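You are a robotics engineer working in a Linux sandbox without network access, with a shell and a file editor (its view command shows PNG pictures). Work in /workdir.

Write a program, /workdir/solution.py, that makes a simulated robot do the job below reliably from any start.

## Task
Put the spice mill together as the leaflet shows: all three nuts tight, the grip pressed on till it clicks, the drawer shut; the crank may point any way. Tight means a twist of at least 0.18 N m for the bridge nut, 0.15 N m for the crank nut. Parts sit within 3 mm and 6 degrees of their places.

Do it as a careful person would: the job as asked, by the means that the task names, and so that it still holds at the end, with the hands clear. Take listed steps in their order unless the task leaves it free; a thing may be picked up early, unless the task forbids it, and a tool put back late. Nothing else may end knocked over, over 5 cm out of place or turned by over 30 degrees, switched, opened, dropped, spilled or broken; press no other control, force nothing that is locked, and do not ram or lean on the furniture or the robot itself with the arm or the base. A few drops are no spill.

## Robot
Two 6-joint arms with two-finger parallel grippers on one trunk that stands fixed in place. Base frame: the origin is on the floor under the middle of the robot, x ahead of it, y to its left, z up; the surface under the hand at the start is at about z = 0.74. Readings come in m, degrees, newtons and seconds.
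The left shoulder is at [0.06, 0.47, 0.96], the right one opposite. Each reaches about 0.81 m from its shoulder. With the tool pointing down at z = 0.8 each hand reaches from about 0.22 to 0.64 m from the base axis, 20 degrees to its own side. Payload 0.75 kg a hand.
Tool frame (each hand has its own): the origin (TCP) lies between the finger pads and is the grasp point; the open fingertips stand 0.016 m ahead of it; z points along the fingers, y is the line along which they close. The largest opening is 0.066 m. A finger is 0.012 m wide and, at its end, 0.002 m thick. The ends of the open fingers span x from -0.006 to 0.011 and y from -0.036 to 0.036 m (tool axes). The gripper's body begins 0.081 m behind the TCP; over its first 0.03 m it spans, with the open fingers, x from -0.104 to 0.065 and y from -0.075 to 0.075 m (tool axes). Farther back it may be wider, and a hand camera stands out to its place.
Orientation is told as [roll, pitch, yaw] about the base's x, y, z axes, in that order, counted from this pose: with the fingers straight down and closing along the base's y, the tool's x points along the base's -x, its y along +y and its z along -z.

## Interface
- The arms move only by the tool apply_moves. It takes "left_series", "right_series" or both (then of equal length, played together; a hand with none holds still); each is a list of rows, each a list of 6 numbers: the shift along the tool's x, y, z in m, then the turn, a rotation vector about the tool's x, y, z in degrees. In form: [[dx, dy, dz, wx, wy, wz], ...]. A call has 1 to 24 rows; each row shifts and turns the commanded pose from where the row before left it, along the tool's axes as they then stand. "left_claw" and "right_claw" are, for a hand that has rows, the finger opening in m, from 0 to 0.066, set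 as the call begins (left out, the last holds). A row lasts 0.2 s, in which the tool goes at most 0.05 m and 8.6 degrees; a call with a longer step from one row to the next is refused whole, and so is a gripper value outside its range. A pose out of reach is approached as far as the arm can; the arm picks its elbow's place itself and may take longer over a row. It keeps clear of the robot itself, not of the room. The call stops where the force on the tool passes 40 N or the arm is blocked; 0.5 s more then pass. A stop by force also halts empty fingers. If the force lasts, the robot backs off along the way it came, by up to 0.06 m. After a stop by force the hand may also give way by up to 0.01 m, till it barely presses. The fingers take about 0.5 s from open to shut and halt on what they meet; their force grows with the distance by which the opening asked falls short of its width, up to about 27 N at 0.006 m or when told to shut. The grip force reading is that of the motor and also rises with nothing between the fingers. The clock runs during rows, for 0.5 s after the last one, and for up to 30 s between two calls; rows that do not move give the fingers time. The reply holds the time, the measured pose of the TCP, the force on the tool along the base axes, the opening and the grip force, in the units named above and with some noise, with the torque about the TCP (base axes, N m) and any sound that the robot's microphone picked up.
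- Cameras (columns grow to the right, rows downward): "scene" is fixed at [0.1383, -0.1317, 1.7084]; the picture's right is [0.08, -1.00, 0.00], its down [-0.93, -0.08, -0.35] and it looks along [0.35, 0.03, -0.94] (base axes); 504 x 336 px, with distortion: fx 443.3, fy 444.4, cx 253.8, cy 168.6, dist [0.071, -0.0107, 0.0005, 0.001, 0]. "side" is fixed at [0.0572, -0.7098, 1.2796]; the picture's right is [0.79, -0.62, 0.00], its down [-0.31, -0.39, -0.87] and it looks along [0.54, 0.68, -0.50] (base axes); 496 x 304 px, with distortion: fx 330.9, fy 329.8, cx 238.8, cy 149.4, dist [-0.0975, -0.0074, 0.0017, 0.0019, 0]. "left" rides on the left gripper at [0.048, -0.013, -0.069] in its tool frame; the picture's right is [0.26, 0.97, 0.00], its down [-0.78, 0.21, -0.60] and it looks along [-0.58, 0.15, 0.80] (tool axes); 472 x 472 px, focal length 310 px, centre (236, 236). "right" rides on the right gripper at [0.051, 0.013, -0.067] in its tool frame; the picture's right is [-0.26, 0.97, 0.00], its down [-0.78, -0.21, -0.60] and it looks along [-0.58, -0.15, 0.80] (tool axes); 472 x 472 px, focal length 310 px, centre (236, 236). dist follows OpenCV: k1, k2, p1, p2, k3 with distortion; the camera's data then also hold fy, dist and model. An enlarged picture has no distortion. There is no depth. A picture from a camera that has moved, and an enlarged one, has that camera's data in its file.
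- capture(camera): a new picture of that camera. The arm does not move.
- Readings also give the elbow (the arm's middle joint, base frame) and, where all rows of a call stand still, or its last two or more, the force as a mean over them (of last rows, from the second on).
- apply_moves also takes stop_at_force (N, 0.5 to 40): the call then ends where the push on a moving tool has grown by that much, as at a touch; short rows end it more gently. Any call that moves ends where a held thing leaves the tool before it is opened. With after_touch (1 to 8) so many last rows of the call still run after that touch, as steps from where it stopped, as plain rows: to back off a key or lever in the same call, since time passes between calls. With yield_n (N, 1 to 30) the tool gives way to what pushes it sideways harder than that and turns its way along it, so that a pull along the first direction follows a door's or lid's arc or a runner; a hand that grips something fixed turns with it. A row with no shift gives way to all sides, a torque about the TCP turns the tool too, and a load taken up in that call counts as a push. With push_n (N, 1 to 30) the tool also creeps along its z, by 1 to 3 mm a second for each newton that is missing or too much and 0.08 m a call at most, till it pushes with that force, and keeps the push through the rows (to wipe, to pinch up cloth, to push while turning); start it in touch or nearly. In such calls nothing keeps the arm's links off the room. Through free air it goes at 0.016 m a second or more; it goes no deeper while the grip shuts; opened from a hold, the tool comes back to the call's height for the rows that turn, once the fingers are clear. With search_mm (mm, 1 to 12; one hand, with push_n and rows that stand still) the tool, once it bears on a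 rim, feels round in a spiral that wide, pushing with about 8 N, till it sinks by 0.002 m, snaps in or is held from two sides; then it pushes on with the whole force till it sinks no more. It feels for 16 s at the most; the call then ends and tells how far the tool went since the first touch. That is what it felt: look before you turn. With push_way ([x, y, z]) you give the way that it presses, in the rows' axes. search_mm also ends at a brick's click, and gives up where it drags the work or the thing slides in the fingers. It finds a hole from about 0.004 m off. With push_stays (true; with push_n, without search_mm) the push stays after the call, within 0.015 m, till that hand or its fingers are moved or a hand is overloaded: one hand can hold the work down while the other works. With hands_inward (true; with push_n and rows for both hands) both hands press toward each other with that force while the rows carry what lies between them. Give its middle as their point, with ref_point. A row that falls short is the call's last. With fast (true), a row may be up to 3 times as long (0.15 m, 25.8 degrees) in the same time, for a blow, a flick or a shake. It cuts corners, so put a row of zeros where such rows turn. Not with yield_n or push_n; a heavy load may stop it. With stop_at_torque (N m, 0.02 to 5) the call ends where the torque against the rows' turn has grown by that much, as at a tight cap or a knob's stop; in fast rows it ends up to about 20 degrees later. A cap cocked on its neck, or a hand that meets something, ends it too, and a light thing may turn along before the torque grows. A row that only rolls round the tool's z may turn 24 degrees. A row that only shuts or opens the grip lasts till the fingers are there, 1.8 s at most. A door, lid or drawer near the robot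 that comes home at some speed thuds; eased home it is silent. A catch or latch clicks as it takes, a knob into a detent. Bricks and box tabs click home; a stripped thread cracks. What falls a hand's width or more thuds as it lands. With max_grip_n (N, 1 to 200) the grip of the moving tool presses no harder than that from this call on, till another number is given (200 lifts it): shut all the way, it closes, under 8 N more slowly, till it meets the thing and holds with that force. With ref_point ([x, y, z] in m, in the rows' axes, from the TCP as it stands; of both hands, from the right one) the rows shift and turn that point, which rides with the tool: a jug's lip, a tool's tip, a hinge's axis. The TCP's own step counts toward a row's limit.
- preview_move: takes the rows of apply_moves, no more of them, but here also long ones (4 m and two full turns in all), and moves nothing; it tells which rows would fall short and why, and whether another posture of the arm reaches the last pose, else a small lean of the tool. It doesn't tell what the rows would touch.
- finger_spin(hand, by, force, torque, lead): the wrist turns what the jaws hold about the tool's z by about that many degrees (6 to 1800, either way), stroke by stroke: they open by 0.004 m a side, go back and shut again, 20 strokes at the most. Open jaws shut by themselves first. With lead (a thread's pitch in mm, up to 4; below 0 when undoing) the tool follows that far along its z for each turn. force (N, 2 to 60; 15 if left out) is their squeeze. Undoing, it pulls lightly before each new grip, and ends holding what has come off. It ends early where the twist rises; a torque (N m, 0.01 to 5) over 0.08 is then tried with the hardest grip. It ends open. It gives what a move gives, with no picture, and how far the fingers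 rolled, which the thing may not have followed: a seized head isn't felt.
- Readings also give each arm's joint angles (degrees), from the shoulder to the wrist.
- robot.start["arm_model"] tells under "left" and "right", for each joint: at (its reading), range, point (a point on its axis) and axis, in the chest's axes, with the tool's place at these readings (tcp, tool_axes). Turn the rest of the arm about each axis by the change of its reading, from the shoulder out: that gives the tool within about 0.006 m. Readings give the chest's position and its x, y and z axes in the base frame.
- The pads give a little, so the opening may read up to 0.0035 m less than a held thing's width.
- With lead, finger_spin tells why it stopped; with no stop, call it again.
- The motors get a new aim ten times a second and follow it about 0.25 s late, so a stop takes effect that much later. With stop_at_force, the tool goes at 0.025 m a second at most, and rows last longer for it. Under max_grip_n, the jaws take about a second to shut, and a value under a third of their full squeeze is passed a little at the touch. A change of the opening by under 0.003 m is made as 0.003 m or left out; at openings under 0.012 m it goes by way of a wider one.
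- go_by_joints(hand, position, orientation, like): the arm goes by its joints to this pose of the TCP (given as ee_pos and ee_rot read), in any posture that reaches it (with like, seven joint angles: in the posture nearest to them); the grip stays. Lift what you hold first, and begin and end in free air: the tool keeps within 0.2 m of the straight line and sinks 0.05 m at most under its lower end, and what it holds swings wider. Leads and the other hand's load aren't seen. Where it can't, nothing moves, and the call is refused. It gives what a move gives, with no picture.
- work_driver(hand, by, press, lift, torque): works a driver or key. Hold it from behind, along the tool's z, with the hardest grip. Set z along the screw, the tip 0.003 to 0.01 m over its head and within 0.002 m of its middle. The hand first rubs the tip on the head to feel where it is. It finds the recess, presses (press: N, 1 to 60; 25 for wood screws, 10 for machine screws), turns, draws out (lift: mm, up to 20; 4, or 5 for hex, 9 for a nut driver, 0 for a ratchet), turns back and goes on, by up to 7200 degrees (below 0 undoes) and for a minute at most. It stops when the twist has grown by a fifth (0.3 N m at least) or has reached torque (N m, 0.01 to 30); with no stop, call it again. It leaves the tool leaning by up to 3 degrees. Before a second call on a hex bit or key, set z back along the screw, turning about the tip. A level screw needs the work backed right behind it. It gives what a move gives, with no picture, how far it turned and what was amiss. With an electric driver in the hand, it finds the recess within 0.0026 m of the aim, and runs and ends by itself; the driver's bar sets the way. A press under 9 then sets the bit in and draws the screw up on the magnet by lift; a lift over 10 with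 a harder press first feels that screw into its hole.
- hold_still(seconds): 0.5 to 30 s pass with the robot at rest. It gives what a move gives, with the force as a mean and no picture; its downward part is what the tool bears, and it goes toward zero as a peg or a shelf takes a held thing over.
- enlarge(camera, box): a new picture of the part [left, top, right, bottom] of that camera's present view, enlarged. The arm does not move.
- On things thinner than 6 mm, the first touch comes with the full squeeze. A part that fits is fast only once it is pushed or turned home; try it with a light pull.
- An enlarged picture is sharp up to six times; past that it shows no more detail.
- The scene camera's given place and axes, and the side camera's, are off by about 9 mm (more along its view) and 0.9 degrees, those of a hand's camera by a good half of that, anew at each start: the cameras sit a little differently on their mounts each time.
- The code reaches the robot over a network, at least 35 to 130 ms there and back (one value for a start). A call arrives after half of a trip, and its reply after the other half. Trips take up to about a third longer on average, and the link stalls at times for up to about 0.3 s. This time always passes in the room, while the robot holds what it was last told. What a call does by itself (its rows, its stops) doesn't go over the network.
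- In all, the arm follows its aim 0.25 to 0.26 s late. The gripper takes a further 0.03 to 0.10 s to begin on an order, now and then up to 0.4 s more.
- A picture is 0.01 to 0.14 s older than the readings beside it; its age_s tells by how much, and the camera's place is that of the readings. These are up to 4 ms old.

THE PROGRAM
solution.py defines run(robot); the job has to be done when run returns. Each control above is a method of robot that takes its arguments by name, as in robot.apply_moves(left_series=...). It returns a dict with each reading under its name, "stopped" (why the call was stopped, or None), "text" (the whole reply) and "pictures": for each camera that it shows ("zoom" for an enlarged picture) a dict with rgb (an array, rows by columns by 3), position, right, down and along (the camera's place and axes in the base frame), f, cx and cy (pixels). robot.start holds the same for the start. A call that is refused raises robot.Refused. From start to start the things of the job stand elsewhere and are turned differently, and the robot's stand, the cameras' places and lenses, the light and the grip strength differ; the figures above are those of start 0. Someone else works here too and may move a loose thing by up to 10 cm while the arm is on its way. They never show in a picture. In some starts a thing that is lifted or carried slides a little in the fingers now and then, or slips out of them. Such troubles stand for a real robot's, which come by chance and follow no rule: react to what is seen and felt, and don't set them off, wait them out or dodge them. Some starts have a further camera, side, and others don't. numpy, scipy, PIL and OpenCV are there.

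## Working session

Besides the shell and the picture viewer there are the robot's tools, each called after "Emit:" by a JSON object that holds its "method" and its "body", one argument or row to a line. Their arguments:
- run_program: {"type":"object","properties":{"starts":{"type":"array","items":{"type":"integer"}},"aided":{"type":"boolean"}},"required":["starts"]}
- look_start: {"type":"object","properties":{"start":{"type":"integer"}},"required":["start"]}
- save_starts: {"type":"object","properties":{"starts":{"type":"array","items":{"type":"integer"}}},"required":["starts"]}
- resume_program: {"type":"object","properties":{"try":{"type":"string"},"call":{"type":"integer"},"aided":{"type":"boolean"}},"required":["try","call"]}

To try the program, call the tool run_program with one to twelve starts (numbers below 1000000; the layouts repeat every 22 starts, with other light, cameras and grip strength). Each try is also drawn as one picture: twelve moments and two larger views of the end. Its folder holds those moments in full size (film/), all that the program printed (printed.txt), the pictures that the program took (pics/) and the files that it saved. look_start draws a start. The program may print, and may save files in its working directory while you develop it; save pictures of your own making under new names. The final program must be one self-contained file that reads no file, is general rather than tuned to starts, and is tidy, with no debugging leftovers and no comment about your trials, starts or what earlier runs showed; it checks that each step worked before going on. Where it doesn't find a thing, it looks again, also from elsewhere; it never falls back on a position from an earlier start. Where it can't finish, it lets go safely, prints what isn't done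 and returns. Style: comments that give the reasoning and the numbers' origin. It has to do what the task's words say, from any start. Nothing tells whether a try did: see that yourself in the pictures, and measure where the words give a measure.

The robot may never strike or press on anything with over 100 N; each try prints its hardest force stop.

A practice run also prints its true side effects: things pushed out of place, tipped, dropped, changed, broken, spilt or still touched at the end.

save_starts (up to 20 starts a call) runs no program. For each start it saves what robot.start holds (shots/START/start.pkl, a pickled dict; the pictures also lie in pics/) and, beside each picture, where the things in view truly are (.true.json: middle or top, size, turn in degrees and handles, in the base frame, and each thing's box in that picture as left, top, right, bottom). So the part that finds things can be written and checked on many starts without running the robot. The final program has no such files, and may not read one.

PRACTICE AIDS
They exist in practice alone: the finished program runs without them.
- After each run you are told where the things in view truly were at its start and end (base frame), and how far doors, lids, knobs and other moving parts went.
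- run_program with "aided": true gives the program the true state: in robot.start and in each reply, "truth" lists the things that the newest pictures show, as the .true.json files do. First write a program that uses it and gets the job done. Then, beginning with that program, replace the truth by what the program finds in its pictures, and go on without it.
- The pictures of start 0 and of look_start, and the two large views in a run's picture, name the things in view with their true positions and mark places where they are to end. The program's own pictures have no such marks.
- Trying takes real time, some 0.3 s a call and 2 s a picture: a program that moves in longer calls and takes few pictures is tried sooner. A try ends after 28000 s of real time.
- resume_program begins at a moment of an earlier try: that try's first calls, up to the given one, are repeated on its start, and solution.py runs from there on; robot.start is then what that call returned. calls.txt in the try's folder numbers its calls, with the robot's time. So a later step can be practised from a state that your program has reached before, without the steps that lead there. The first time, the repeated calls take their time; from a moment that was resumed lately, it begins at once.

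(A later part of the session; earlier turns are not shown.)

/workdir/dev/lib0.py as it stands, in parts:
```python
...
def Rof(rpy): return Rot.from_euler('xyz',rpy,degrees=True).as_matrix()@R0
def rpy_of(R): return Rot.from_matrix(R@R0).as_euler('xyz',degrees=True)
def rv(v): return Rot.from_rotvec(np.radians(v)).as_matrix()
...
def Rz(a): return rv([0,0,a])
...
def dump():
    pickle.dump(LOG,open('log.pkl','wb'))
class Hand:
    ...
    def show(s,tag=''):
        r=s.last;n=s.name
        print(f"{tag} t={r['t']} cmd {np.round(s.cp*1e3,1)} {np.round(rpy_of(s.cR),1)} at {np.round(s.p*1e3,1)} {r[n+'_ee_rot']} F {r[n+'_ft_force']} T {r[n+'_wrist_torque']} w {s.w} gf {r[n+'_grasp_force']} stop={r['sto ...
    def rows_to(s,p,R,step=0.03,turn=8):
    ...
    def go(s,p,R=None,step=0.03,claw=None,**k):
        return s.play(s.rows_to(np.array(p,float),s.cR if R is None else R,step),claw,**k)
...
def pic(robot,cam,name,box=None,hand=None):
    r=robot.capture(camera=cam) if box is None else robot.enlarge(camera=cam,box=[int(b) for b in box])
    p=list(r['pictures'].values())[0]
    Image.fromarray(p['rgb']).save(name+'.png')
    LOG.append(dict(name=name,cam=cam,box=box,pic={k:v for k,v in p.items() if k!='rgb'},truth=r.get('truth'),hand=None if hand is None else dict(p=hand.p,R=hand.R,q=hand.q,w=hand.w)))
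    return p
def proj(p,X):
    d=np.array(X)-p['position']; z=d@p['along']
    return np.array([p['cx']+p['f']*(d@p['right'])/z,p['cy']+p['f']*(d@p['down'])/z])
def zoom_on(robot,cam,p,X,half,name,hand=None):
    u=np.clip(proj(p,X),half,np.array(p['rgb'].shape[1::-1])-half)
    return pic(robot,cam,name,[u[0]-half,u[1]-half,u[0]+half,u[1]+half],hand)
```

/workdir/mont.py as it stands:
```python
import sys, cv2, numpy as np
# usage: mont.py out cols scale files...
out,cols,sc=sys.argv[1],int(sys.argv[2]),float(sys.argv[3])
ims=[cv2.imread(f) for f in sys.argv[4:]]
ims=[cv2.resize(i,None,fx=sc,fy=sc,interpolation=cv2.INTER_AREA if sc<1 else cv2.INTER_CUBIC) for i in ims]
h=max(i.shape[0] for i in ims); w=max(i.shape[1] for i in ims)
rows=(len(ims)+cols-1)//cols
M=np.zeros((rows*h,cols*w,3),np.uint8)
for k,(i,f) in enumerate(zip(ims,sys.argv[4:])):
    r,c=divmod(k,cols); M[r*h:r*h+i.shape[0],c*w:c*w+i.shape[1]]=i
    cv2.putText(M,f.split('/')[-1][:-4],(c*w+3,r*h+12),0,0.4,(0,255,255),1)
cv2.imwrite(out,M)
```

View /tmp/m.png

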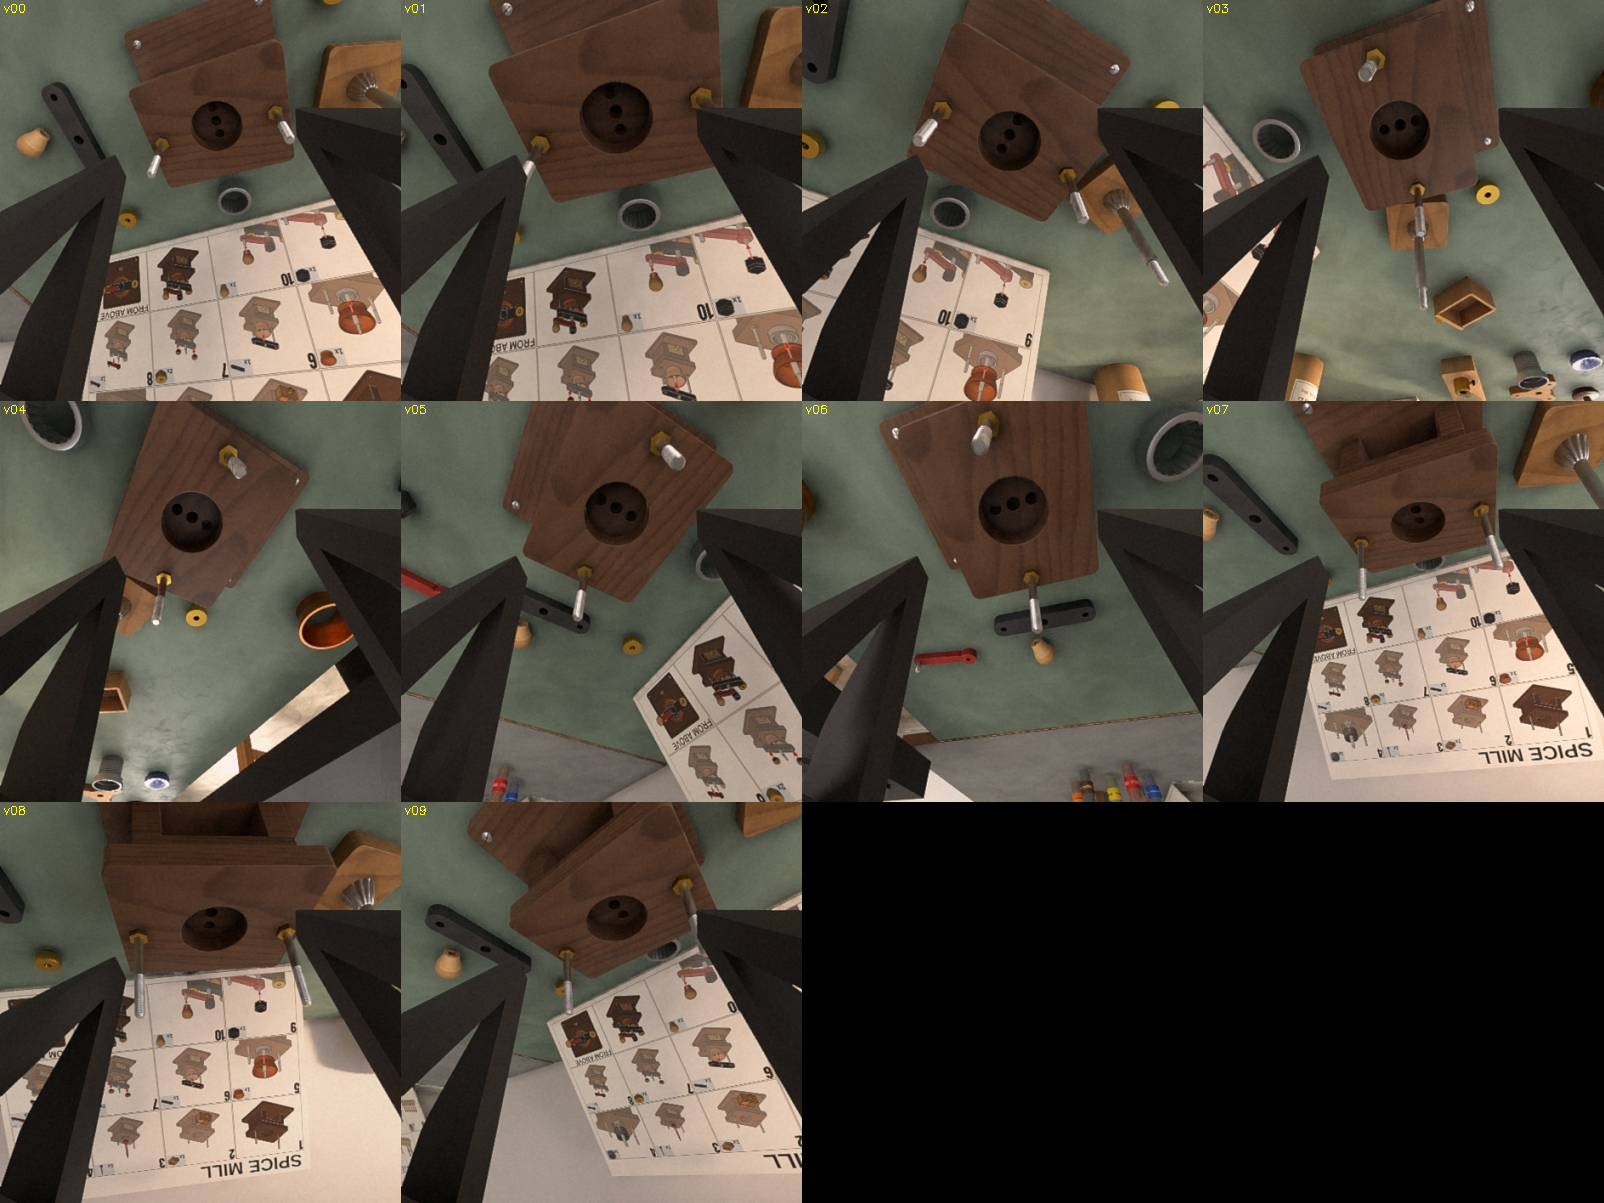

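View /tmp/m2.png

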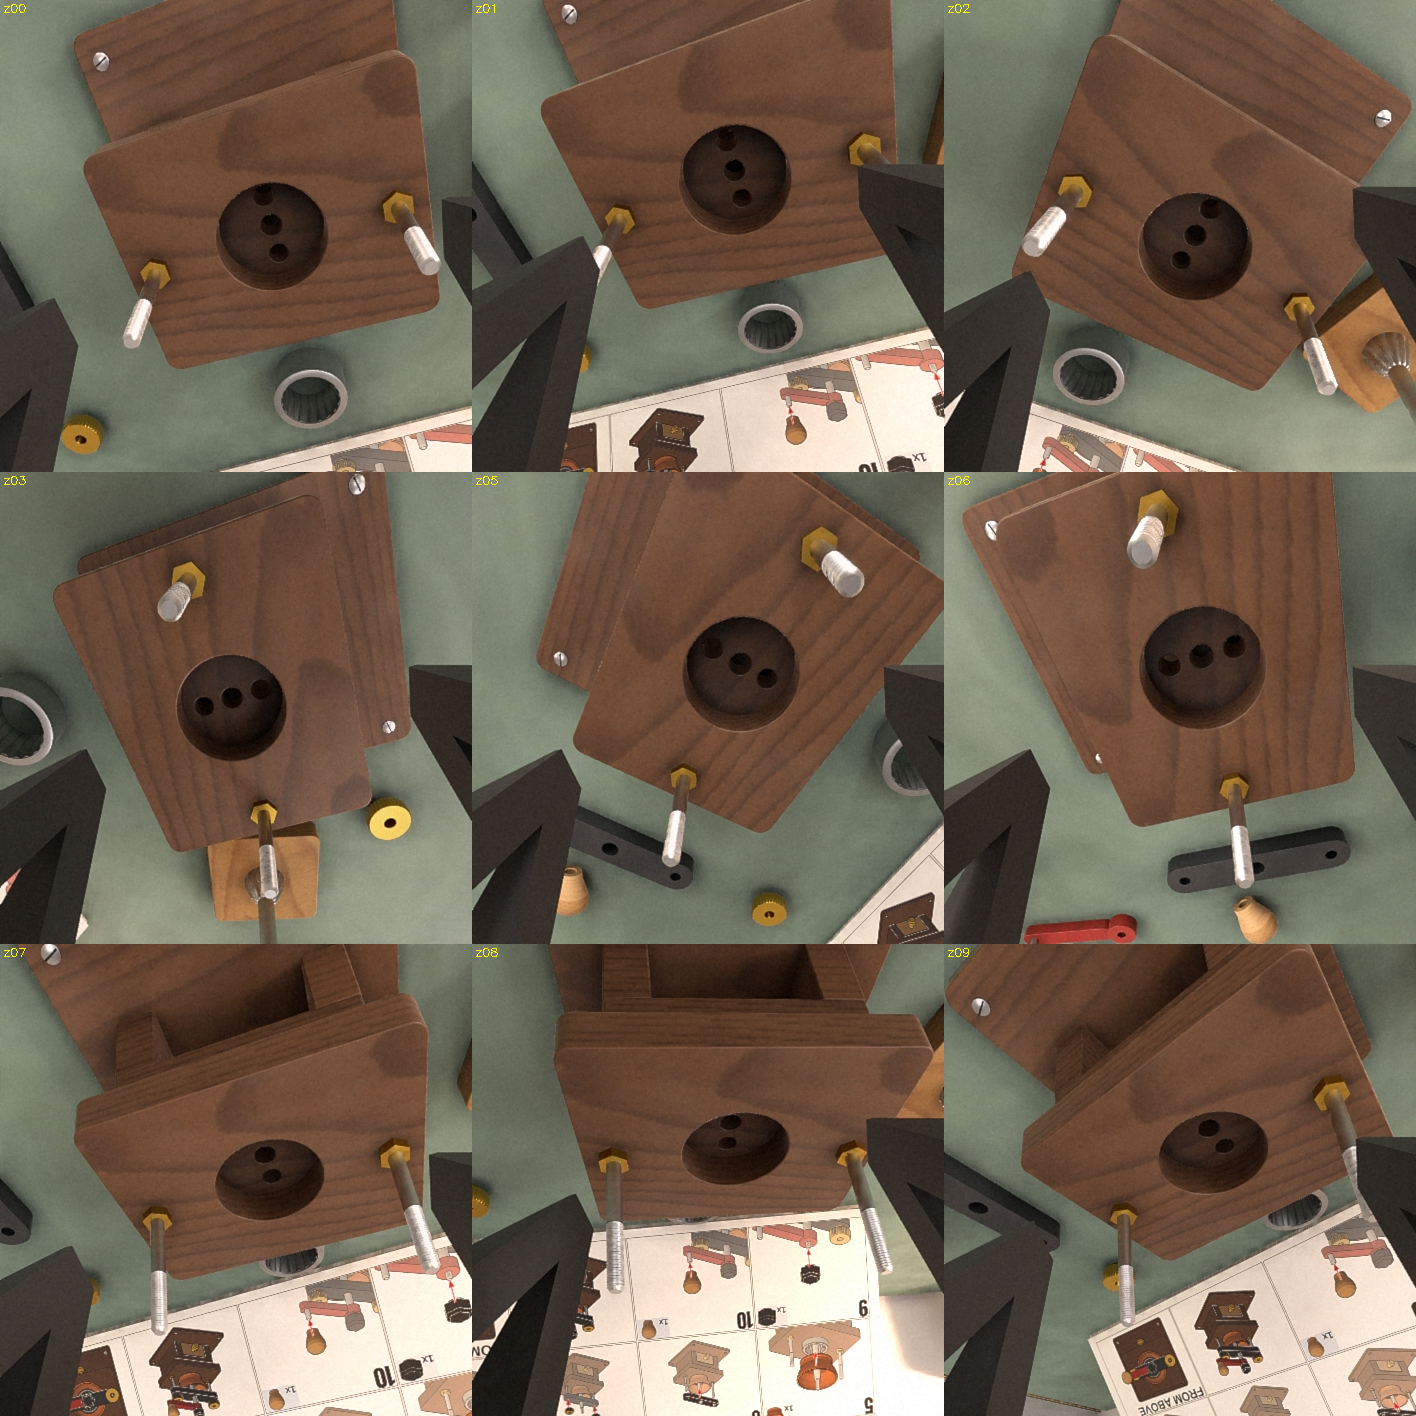

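```bash
cd /workdir; cat > solution.py <<'E'
import sys; sys.path.insert(0,'/workdir/dev')
from lib0 import *
CAM={'right':np.array([0.051,0.013,-0.067]),'left':np.array([0.048,-0.013,-0.069])}
def run(robot):
    h=Hand(robot,'right'); L=Hand(robot,'left')
    T={}
    for t in robot.start['truth']: T.setdefault(t['name'],t)
    L.go([0.25,0.35,1.05],Rof([0,0,0]))
    h.go([0.25,-0.4,1.05],Rof([0,0,0]))
    def camproj(cam,X):
        p=robot.start['pictures'][cam]; d=np.array(X)-p['position']
        R=np.array([p['right'],p['down'],p['along']]); x=R@d; x=x[:2]/x[2]; r2=x@x; k=p['dist']
        x=x*(1+k[0]*r2+k[1]*r2*r2); return np.array([p['cx']+p['f']*x[0],p['cy']+p['fy']*x[1]])
    for cam in ('scene','side'):
        pic(robot,cam,cam)
        for n,X in [(n.replace(' ','_'),t['centre']) for n,t in T.items() if n!='leaflet']+[('mill',[0.47,-0.115,0.79])]:
            u=camproj(cam,X); w=(42,28) if cam=='scene' else (41,25)
            if n=='mill': w=(60,45) if cam=='scene' else (50,36)
            pic(robot,cam,f'{cam}_{n}',[u[0]-w[0],u[1]-w[1],u[0]+w[0],u[1]+w[1]])
    def view(h,M,yaw,pitch,d,half,name):
        R=Rof([0,pitch,yaw]); sg=1 if h.name=='right' else -1
        look=R@np.array([-0.45,-0.12*sg,0.885]); cam=M-look*(d+0.08); p=cam-R@CAM[h.name]
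        h.go([h.cp[0],h.cp[1],max(h.cp[2],0.92)]); h.go([p[0],p[1],max(p[2],0.92)],R); h.go(p,R); h.show(name)
        q=pic(robot,h.name,'v_'+name,hand=h)
        zoom_on(robot,h.name,q,M,max(39,int(310*half/(d+0.08))),'z_'+name,h)
    c=lambda n:np.array(T[n]['centre'])
    view(h,c('crank grip'),0,0,0.06,0.035,'grip0')
    view(h,c('crank grip'),90,-30,0.06,0.035,'grip1')
    view(h,c('crank grip'),170,-30,0.06,0.035,'grip2')
    view(h,c('mill crank'),0,30,0.08,0.06,'crank0')
    view(h,c('mill crank'),90,-30,0.08,0.06,'crank1')
    view(h,c('mill bridge'),90,0,0.08,0.075,'bridge0')
    view(h,c('crank nut'),0,30,0.06,0.03,'cnut0')
    view(h,c('crank nut'),0,-30,0.06,0.03,'cnut1')
    view(h,c('bridge nut'),0,-20,0.06,0.03,'bnut0')
    view(h,c('copper hopper'),45,25,0.08,0.055,'hopper0')
    view(h,c('copper hopper'),90,-40,0.08,0.055,'hopper1')
    view(h,np.array([0.44,-0.115,0.765]),15,-40,0.08,0.08,'front')
    view(h,c('ring burr'),90,-10,0.10,0.04,'ring0')
    h.go([h.cp[0],h.cp[1],1.0]); h.go([0.25,-0.4,1.05],Rof([0,0,0]))
    view(L,c('burr spindle'),-20,-40,0.10,0.08,'spindle0')
    view(L,c('burr spindle')+[0,0,0.05],-20,-20,0.05,0.025,'spindle1')
    view(L,c('burr spindle')+[0,0,0.05],-60,0,0.05,0.025,'spindle2')
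    view(L,c('spice drawer'),0,0,0.08,0.065,'drawer0')
    view(L,c('spice drawer'),-60,-30,0.08,0.065,'drawer1')
    view(L,c('spice drawer'),-140,-30,0.08,0.065,'drawer2')
    dump()
E
```

```text
(no output)
```

Emit:
{"method": "run_program", "body": {
  "starts": [0],
  "aided": true
}}

```text
start 0: the program ran to its end; ended at 130 s after 123 calls; force stops 0; side effects: none; picture: runs/006_start0/film.png
truly, at the start (base frame, m): spice drawer middle [0.489, 0.187, 0.756], turned 121.0 degrees; burr spindle middle [0.508, 0.016, 0.805], turned -104.0 degrees; ring burr middle [0.604, -0.128, 0.753], turned 87.0 degrees; copper hopper middle [0.29, -0.075, 0.757], turned 169.0 degrees; mill bridge middle [0.481, -0.279, 0.747], turned 179.0 degrees; mill crank middle [0.335, -0.318, 0.752], turned 172.0 degrees; bridge nut middle [0.603, -0.278, 0.748], turned -23.0 degrees; bridge nut middle [0.423, -0.005, 0.748], turned -66.0 degrees; crank nut middle [0.319, -0.226, 0.749], turned -112.0 degrees; crank grip middle [0.47, -0.332, 0.752], turned 180.0 degrees; spindle block middle [0.508, 0.016, 0.749], turned -104.0 degrees
truly, at the end (base frame, m): spice drawer middle [0.489, 0.187, 0.756], turned 121.0 degrees; burr spindle middle [0.508, 0.016, 0.805], turned -104.0 degrees; ring burr middle [0.604, -0.128, 0.753], turned 87.0 degrees; copper hopper middle [0.29, -0.075, 0.757], turned 169.0 degrees; mill bridge middle [0.481, -0.279, 0.747], turned 179.0 degrees; mill crank middle [0.335, -0.318, 0.752], turned 172.0 degrees; bridge nut middle [0.603, -0.278, 0.748], turned -23.0 degrees; bridge nut middle [0.423, -0.005, 0.748], turned -66.0 degrees; crank nut middle [0.319, -0.226, 0.749], turned -112.0 degrees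; crank grip middle [0.47, -0.332, 0.752], turned 180.0 degrees; steel infuser middle [0.397, 0.41, 0.763], turned -90.0 degrees; drip nozzle middle [0.521, 0.41, 0.768], turned -90.0 degrees; spindle block middle [0.508, 0.016, 0.749], turned -104.0 degrees; water tank middle [0.527, 0.49, 0.791], turned -90.0 degrees; drip dish middle [0.287, 0.44, 0.748], turned -90.0 degrees; glassware block middle [0.527, 0.49, 0.754], turned -90.0 degrees
 at [ 331.9 -371.1  811.2] [-0.8, -30.2, 90.5] F [0.2, -1.1, 1.0] T [0.04, -0.01, 0.03] w 0.0659 gf 0.1 stop=None {}
bridge0 t=49.4 cmd [ 474.8 -300.   821.6] [ 0.  0. 90.] at [ 476.7 -297.6  826.7] [-0.4, -0.3, 89.9] F [0.1, -0.3, 0.9] T [0.01, 0.06, 0.01] w 0.0659 gf 0.0 stop=None {}
cnut0 t=56.0 cmd [ 337.1 -222.2  804.3] [-0. 30. -0.] at [ 340.8 -222.   809. ] [-0.2, 29.4, -0.1] F [0.9, 0.3, 0.9] T [-0.06, 0.02, 0.01] w 0.0659 gf 0.0 stop=None {}
cnut1 t=61.9 cmd [ 280.2 -222.2  792.3] [  0. -30.  -0.] at [ 283.6 -220.   797.4] [0.3, -30.9, -0.5] F [0.2, 0.6, 0.8] T [-0.05, -0.01, -0.05] w 0.0659 gf 0.1 stop=None {}
bnut0 t=68.4 cmd [ 572.3 -274.2  797.4] [  0. -20.  -0.] at [ 573.2 -272.3  802.3] [0.1, -20.2, 0.1] F [0.9, 0.4, 0.2] T [0.04, 0.05, -0.04] w 0.0659 gf 0.1 stop=None {}
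hopper0 t=74.9 cmd [294.5 -61.8 833.5] [-0. 25. 45.] at [296.2 -59.7 836.4] [-0.4, 24.5, 44.7] F [0.1, 1.4, 0.4] T [-0.05, 0.04, 0.02] w 0.0659 gf 0.1 stop=None {}
hopper1 t=80.8 cmd [ 283.8 -139.   800.6] [  0. -40.  90.] at [ 287.3 -136.1  805.4] [-0.9, -40.1, 91.0] F [0.3, 0.1, 0.5] T [0.03, 0.04, 0.04] w 0.0659 gf 0.0 stop=None {}
front t=86.9 cmd [ 376.5 -125.6  808.6] [ -0. -40.  15.] at [ 380.  -124.9  814.1] [0.2, -40.6, 14.3] F [0.0, -0.3, 0.2] T [-0.01, -0.07, -0.04] w 0.0659 gf 0.0 stop=None {}
ring0 t=92.8 cmd [ 595.4 -173.6  838.7] [  0. -10.  90.] at [ 588.  -171.4  827.5] [0.2, -10.3, 86.5] F [5.4, 2.1, -0.2] T [-0.06, 0.05, 0.0] w 0.0659 gf 0.0 stop=None {}
spindle0 t=103.9 cmd [426.8  36.4 853. ] [ -0. -40. -20.] at [428.9  34.  861.2] [-1.0, -40.4, -19.2] F [0.2, -0.9, 0.5] T [0.05, 0.03, 0.04] w 0.0659 gf 0.0 stop=None {}
spindle1 t=108.0 cmd [483.   22.3 894.7] [ -0. -20. -20.] at [484.3  20.9 903. ] [-0.7, -20.5, -19.8] F [0.8, -0.9, 1.2] T [0.04, 0.05, 0.03] w 0.0659 gf 0.0 stop=None {}
spindle2 t=111.8 cmd [500.5  23.8 901.1] [ -0.   0. -60.] at [490.7  21.6 886.3] [1.9, -9.1, -39.6] F [3.2, -4.1, -1.4] T [0.06, -0.01, 0.0] w 0.0659 gf 0.0 stop=None {}
drawer0 t=116.8 cmd [465.  180.8 828.6] [ 0.  0. -0.] at [416.3 145.8 807.2] [-9.1, -6.6, 20.9] F [-0.3, 1.0, 1.2] T [0.02, 0.07, 0.03] w 0.0659 gf 0.0 stop=None {}
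drawer1 t=122.8 cmd [455.1 233.3 806.9] [ -0. -30. -60.] at [380.7 197.7 878.4] [1.4, -41.1, -39.8] F [-0.2, 0.9, 0.5] T [0.05, 0.01, 0.07] w 0.0659 gf 0.1 stop=None {}
drawer2 t=129.3 cmd [528.7 228.4 806.9] [   0.  -30. -140.] at [449.6 221.1 887.5] [12.6, -30.0, -125.7] F [0.8, 0.2, 1.6] T [0.02, 0.03, -0.06] w 0.0659 gf 0.1 stop=None {}
```

```bash
cd /workdir; R=runs/006_start0; python3 mont.py /tmp/m.png 4 0.85 $R/z_{grip0,grip1,grip2,crank0,crank1,bridge0,cnut0,cnut1,bnut0,hopper0,hopper1,front}.png;  python3 mont.py /tmp/m2.png 4 0.8 $R/z_{ring0,spindle0,spindle1,spindle2,drawer0,drawer1,drawer2}.png $R/side_{mill,burr_spindle,spice_drawer,copper_hopper}.png $R/scene_spice_drawer.png
```

```text
(no output)
```

View /tmp/m.png

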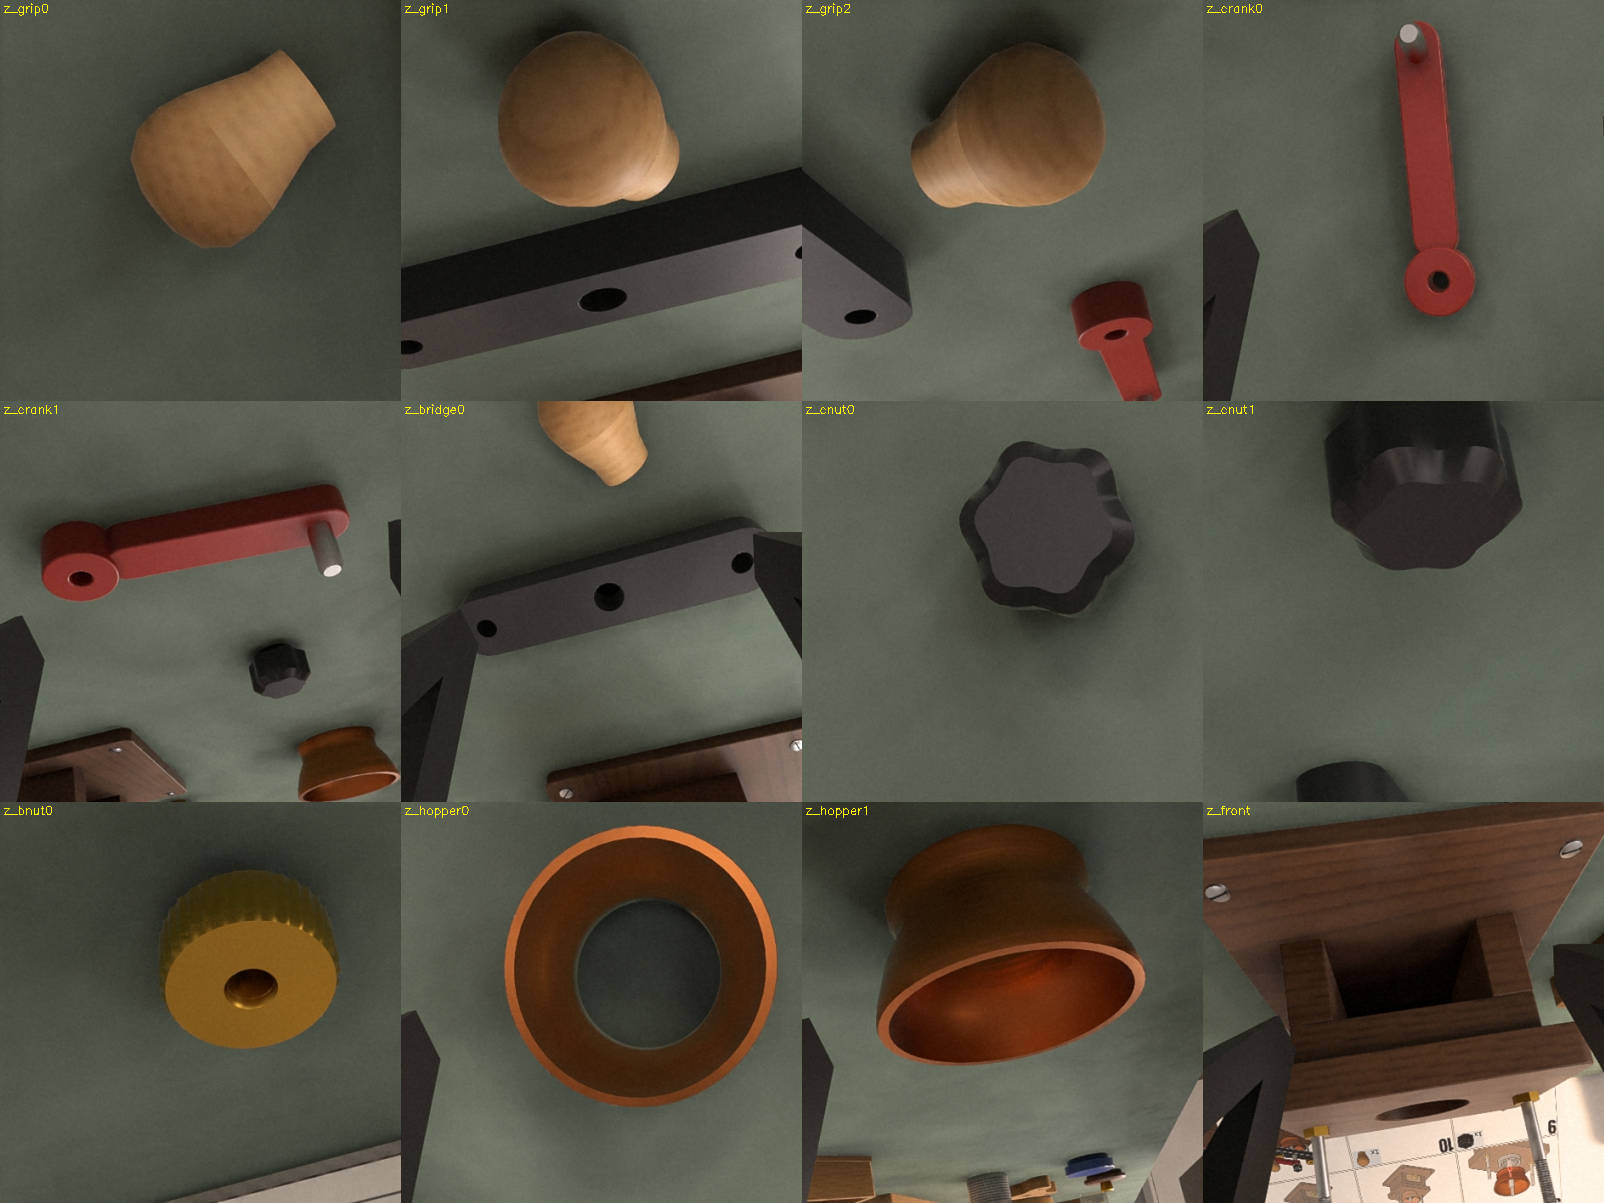

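View /tmp/m2.png

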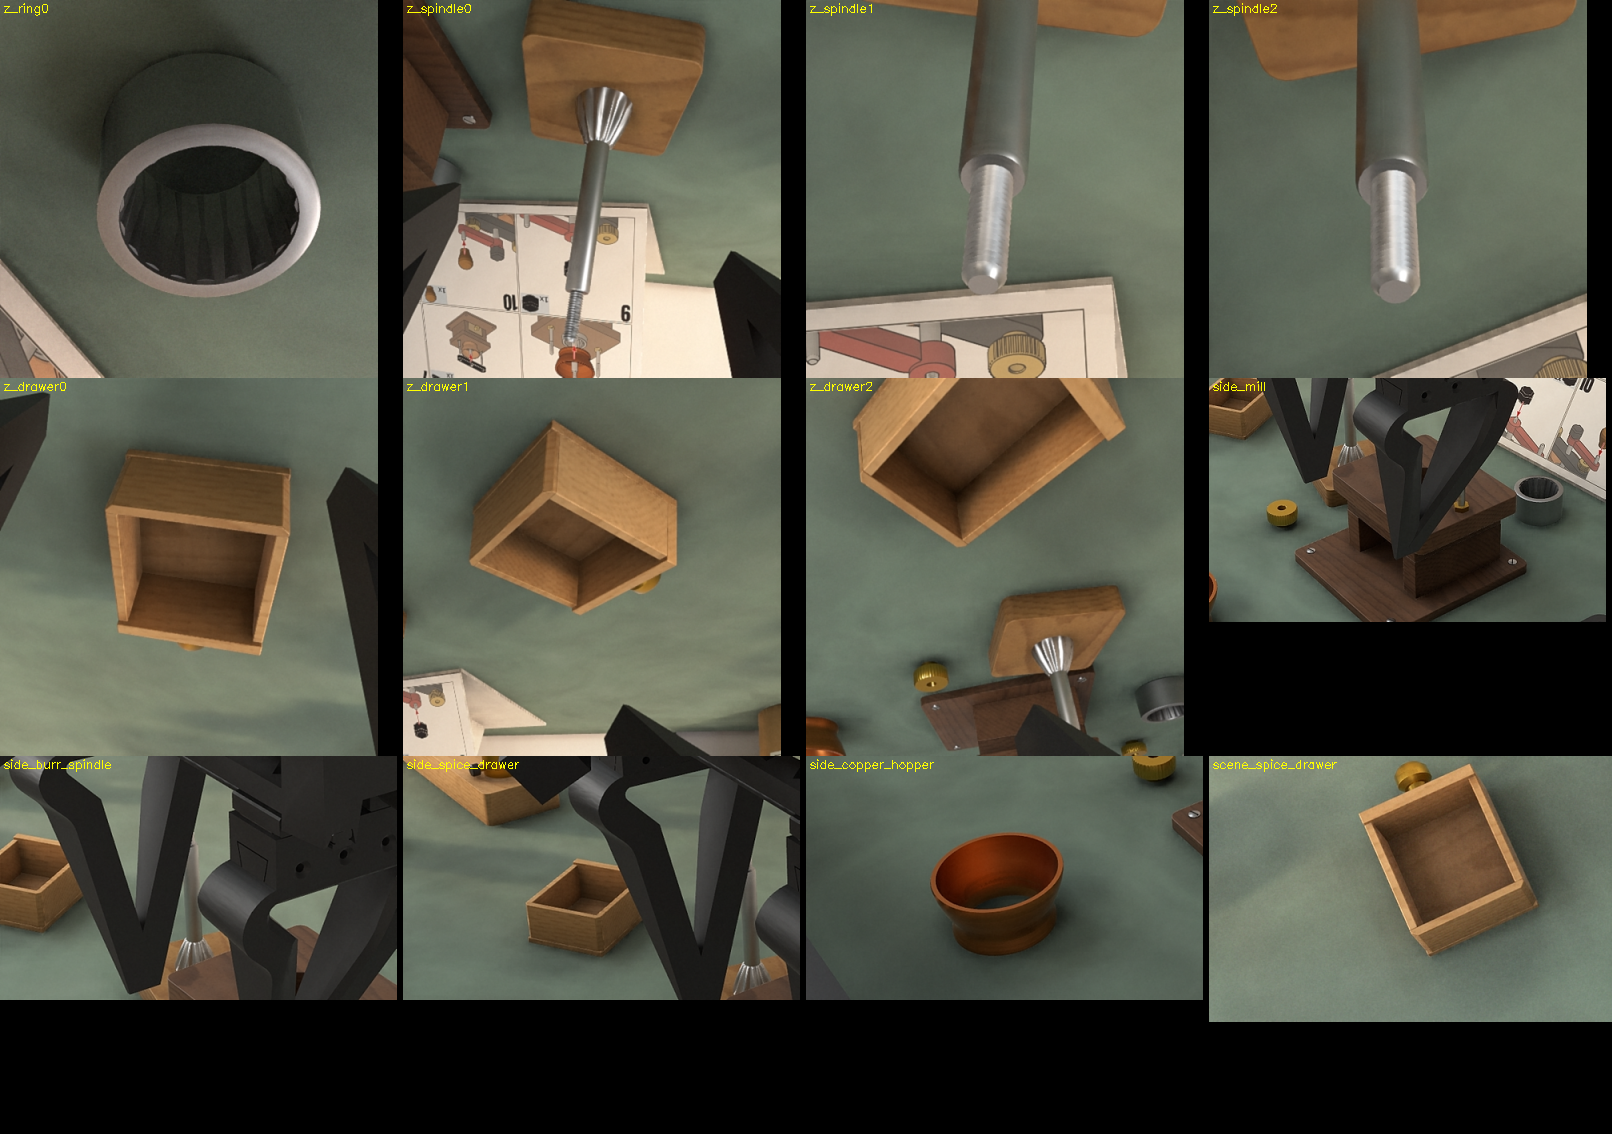

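```bash
cd /workdir
cat > dev/ba0.py <<'E'
import sys; sys.path.insert(0,'/workdir/dev')
from lib0 import *
from scipy.optimize import least_squares
log={e['name']:e for e in pickle.load(open('runs/005_start0/log.pkl','rb'))}
obs={'z00':((0,0),dict(hA=(155,277),tA=(132,342),hB=(398,209),tB=(430,267),rc=(272,236),ch=(270,224),s1=(101,61))),
'z01':((472,0),dict(hA=(620,221),hB=(865,151),rc=(735,179),ch=(734,169),s1=(569,14))),
'z02':((944,0),dict(hA=(1075,192),tA=(1033,245),hB=(1298,309),tB=(1328,388),rc=(1195,246),ch=(1195,235),s2=(1384,118))),
'z03':((0,472),dict(hA=(188,582),tA=(170,609),hB=(264,815),tB=(270,894),rc=(231,708),ch=(231,697),s1=(357,484),s2=(389,727))),
'z05':((472,472),dict(hA=(684,780),tA=(671,860),hB=(820,550),tB=(850,584),rc=(741,674),ch=(740,663),s1=(560,659))),
'z06':((944,472),dict(hA=(1234,789),tA=(1244,881),hB=(1158,513),tB=(1143,555),rc=(1202,667),ch=(1201,655),s2=(992,530))),
'z07':((0,944),dict(hA=(157,1220),tA=(159,1331),hB=(395,1154),tB=(431,1268),rc=(270,1179),ch=(271,1176),s1=(51,953))),
'z08':((472,944),dict(hA=(613,1162),tA=(615,1289),hB=(852,1155),tB=(885,1270),rc=(735,1149),ch=(728,1142))),
'z09':((944,944),dict(hA=(1124,1217),tA=(1128,1323),hB=(1332,1093),rc=(1213,1152),ch=(1224,1146),s1=(981,1007)))}
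names=list(obs)
def pts(g):
    top,hx,tip,dep,sx,sy,sz=g
    # mill frame: x to the back, y left
    return dict(hA=(0,-.048,top+hx),hB=(0,.048,top+hx),tA=(0,-.048,top+tip),tB=(0,.048,top+tip),rc=(0,0,top),ch=(0,0,top-dep),s1=(sx,-sy,sz),s2=(sx,sy,sz))
def cams(x):
    out=[]
    for i,n in enumerate(names):
        p=log[n]['pic']; R=np.array([p['right'],p['down'],p['along']]).T; d=x[10+6*i:16+6*i]
        out.append((p['position']+d[:3],rv(d[3:])@R))
    return out
def res(x):
    P=pts(x[:7]); r=[]
    for n,(c,R),i in zip(names,cams(x),range(99)):
        p=log[n]['pic']
        for k,u in obs[n][1].items():
            X=Rz(x[9])@P[k]+[x[7],x[8],0.74]; q=R.T@(X-c)
            r+=list(np.array([p['cx'],p['cy']])+p['f']*q[:2]/q[2]-(np.array(u)-obs[n][0]))
        d=x[10+6*i:16+6*i]; r+=list(d[:3]/0.03)+list(d[3:]/10)
    r.append((x[6]-0.009)*1e4)
    return np.array(r)
x0=np.r_[0.07,0.003,0.06,0.012,-0.08,0.05,0.009,0.49,-0.115,0,np.zeros(6*len(names))]
s=least_squares(res,x0,x_scale='jac'); x=s.x
print(np.round(x[:10],4),np.sqrt(np.mean(s.fun**2)))
for i,(n,(c,R)) in enumerate(zip(names,cams(x))):
    h=log[n]['hand']; p=log[n]['pic']; d=x[10+6*i:16+6*i]
    tcp=c+rv(d[3:])@(h['p']-p['position'])
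    print(n,np.round(rpy_of(h['R']),0),h['q'],'dcam',np.round(d[:3]*1e3,1),'dtcp',np.round((tcp-h['p'])*1e3,1),'rot',np.round(d[3:],1),'tool',np.round(h['R'].T@d[3:],1))
pickle.dump((x[:10],dict(zip(names,cams(x)))),open('/tmp/ba0.pkl','wb'))
E
python3 dev/ba0.py
```

```text
[ 0.0705  0.0065  0.0588  0.0059 -0.0727  0.0561  0.009   0.4797 -0.1148
  1.4614] 1.8621812996261724
z00 [-1. -0. -0.] [43.  37.5  0.  53.8 -0.4 88.9 43.1] dcam [-0.3  1.   6. ] dtcp [-0.9 -2.3  6.3] rot [-2.1  0.3 -0.9] tool [2.1 0.3 0.9]
z01 [-0. -0. -0.] [40.6 42.8  0.  55.7 -0.4 81.4 41. ] dcam [2.7 1.4 6. ] dtcp [ 1.2 -1.8  5.6] rot [-2.1  1.  -0.9] tool [2.1 1.  0.9]
z02 [-0.  1. 45.] [40.5 38.5  0.  60.3 -0.3 82.1 -4.3] dcam [3.4 5.1 6.3] dtcp [2.6 3.  5.1] rot [-1.7  0.7 -0.1] tool [0.7 1.7 0.1]
z03 [-0.  0. 90.] [ 38.8  38.4   0.   58.4  -0.3  83.1 -51.1] dcam [-0.4 11.2  6.4] dtcp [-1.1  8.9  4.6] rot [-1.9  1.  -0.5] tool [-1.   1.9  0.4]
z05 [ -1.  -0. -45.] [41.7 45.2  0.  47.3 -0.2 88.  86.5] dcam [-3.2 -2.   4.1] dtcp [-4.7 -4.9  5.7] rot [-2.2  0.7 -0.8] tool [ 2.1 -1.1  0.8]
z06 [ -1.  -1. -90.] [ 40.9  51.    0.   38.8  -0.3  92.1 130.7] dcam [-8.9 -0.9  3.5] dtcp [-10.5  -3.6   6. ] rot [-2.5  0.8 -0.7] tool [ 0.9 -2.5  0.8]
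z07 [  0. -25.  -1.] [ 54.6  21.4   0.   92.  -25.4  54.3  67.8] dcam [ 2.6 -3.7  9.2] dtcp [ 1.7 -5.2  8.2] rot [-1.   1.  -0.5] tool [1.2 1.  0. ]
z08 [ -0. -30.  20.] [ 48.4  18.8   0.  105.1 -27.7  32.   49.3] dcam [ 3.9 -0.3 11.9] dtcp [ 2.6 -1.8  8.5] rot [-1.2  2.3 -0.6] tool [0.6 2.6 0.3]
z09 [ -0. -25. -20.] [ 55.5  32.5   0.   76.1 -26.6  67.3  85.4] dcam [  0.3 -11.6  12.2] dtcp [ -0.4 -10.7  10.1] rot [0.6 1.5 0.5] tool [-0.2  1.6 -0.5]
```

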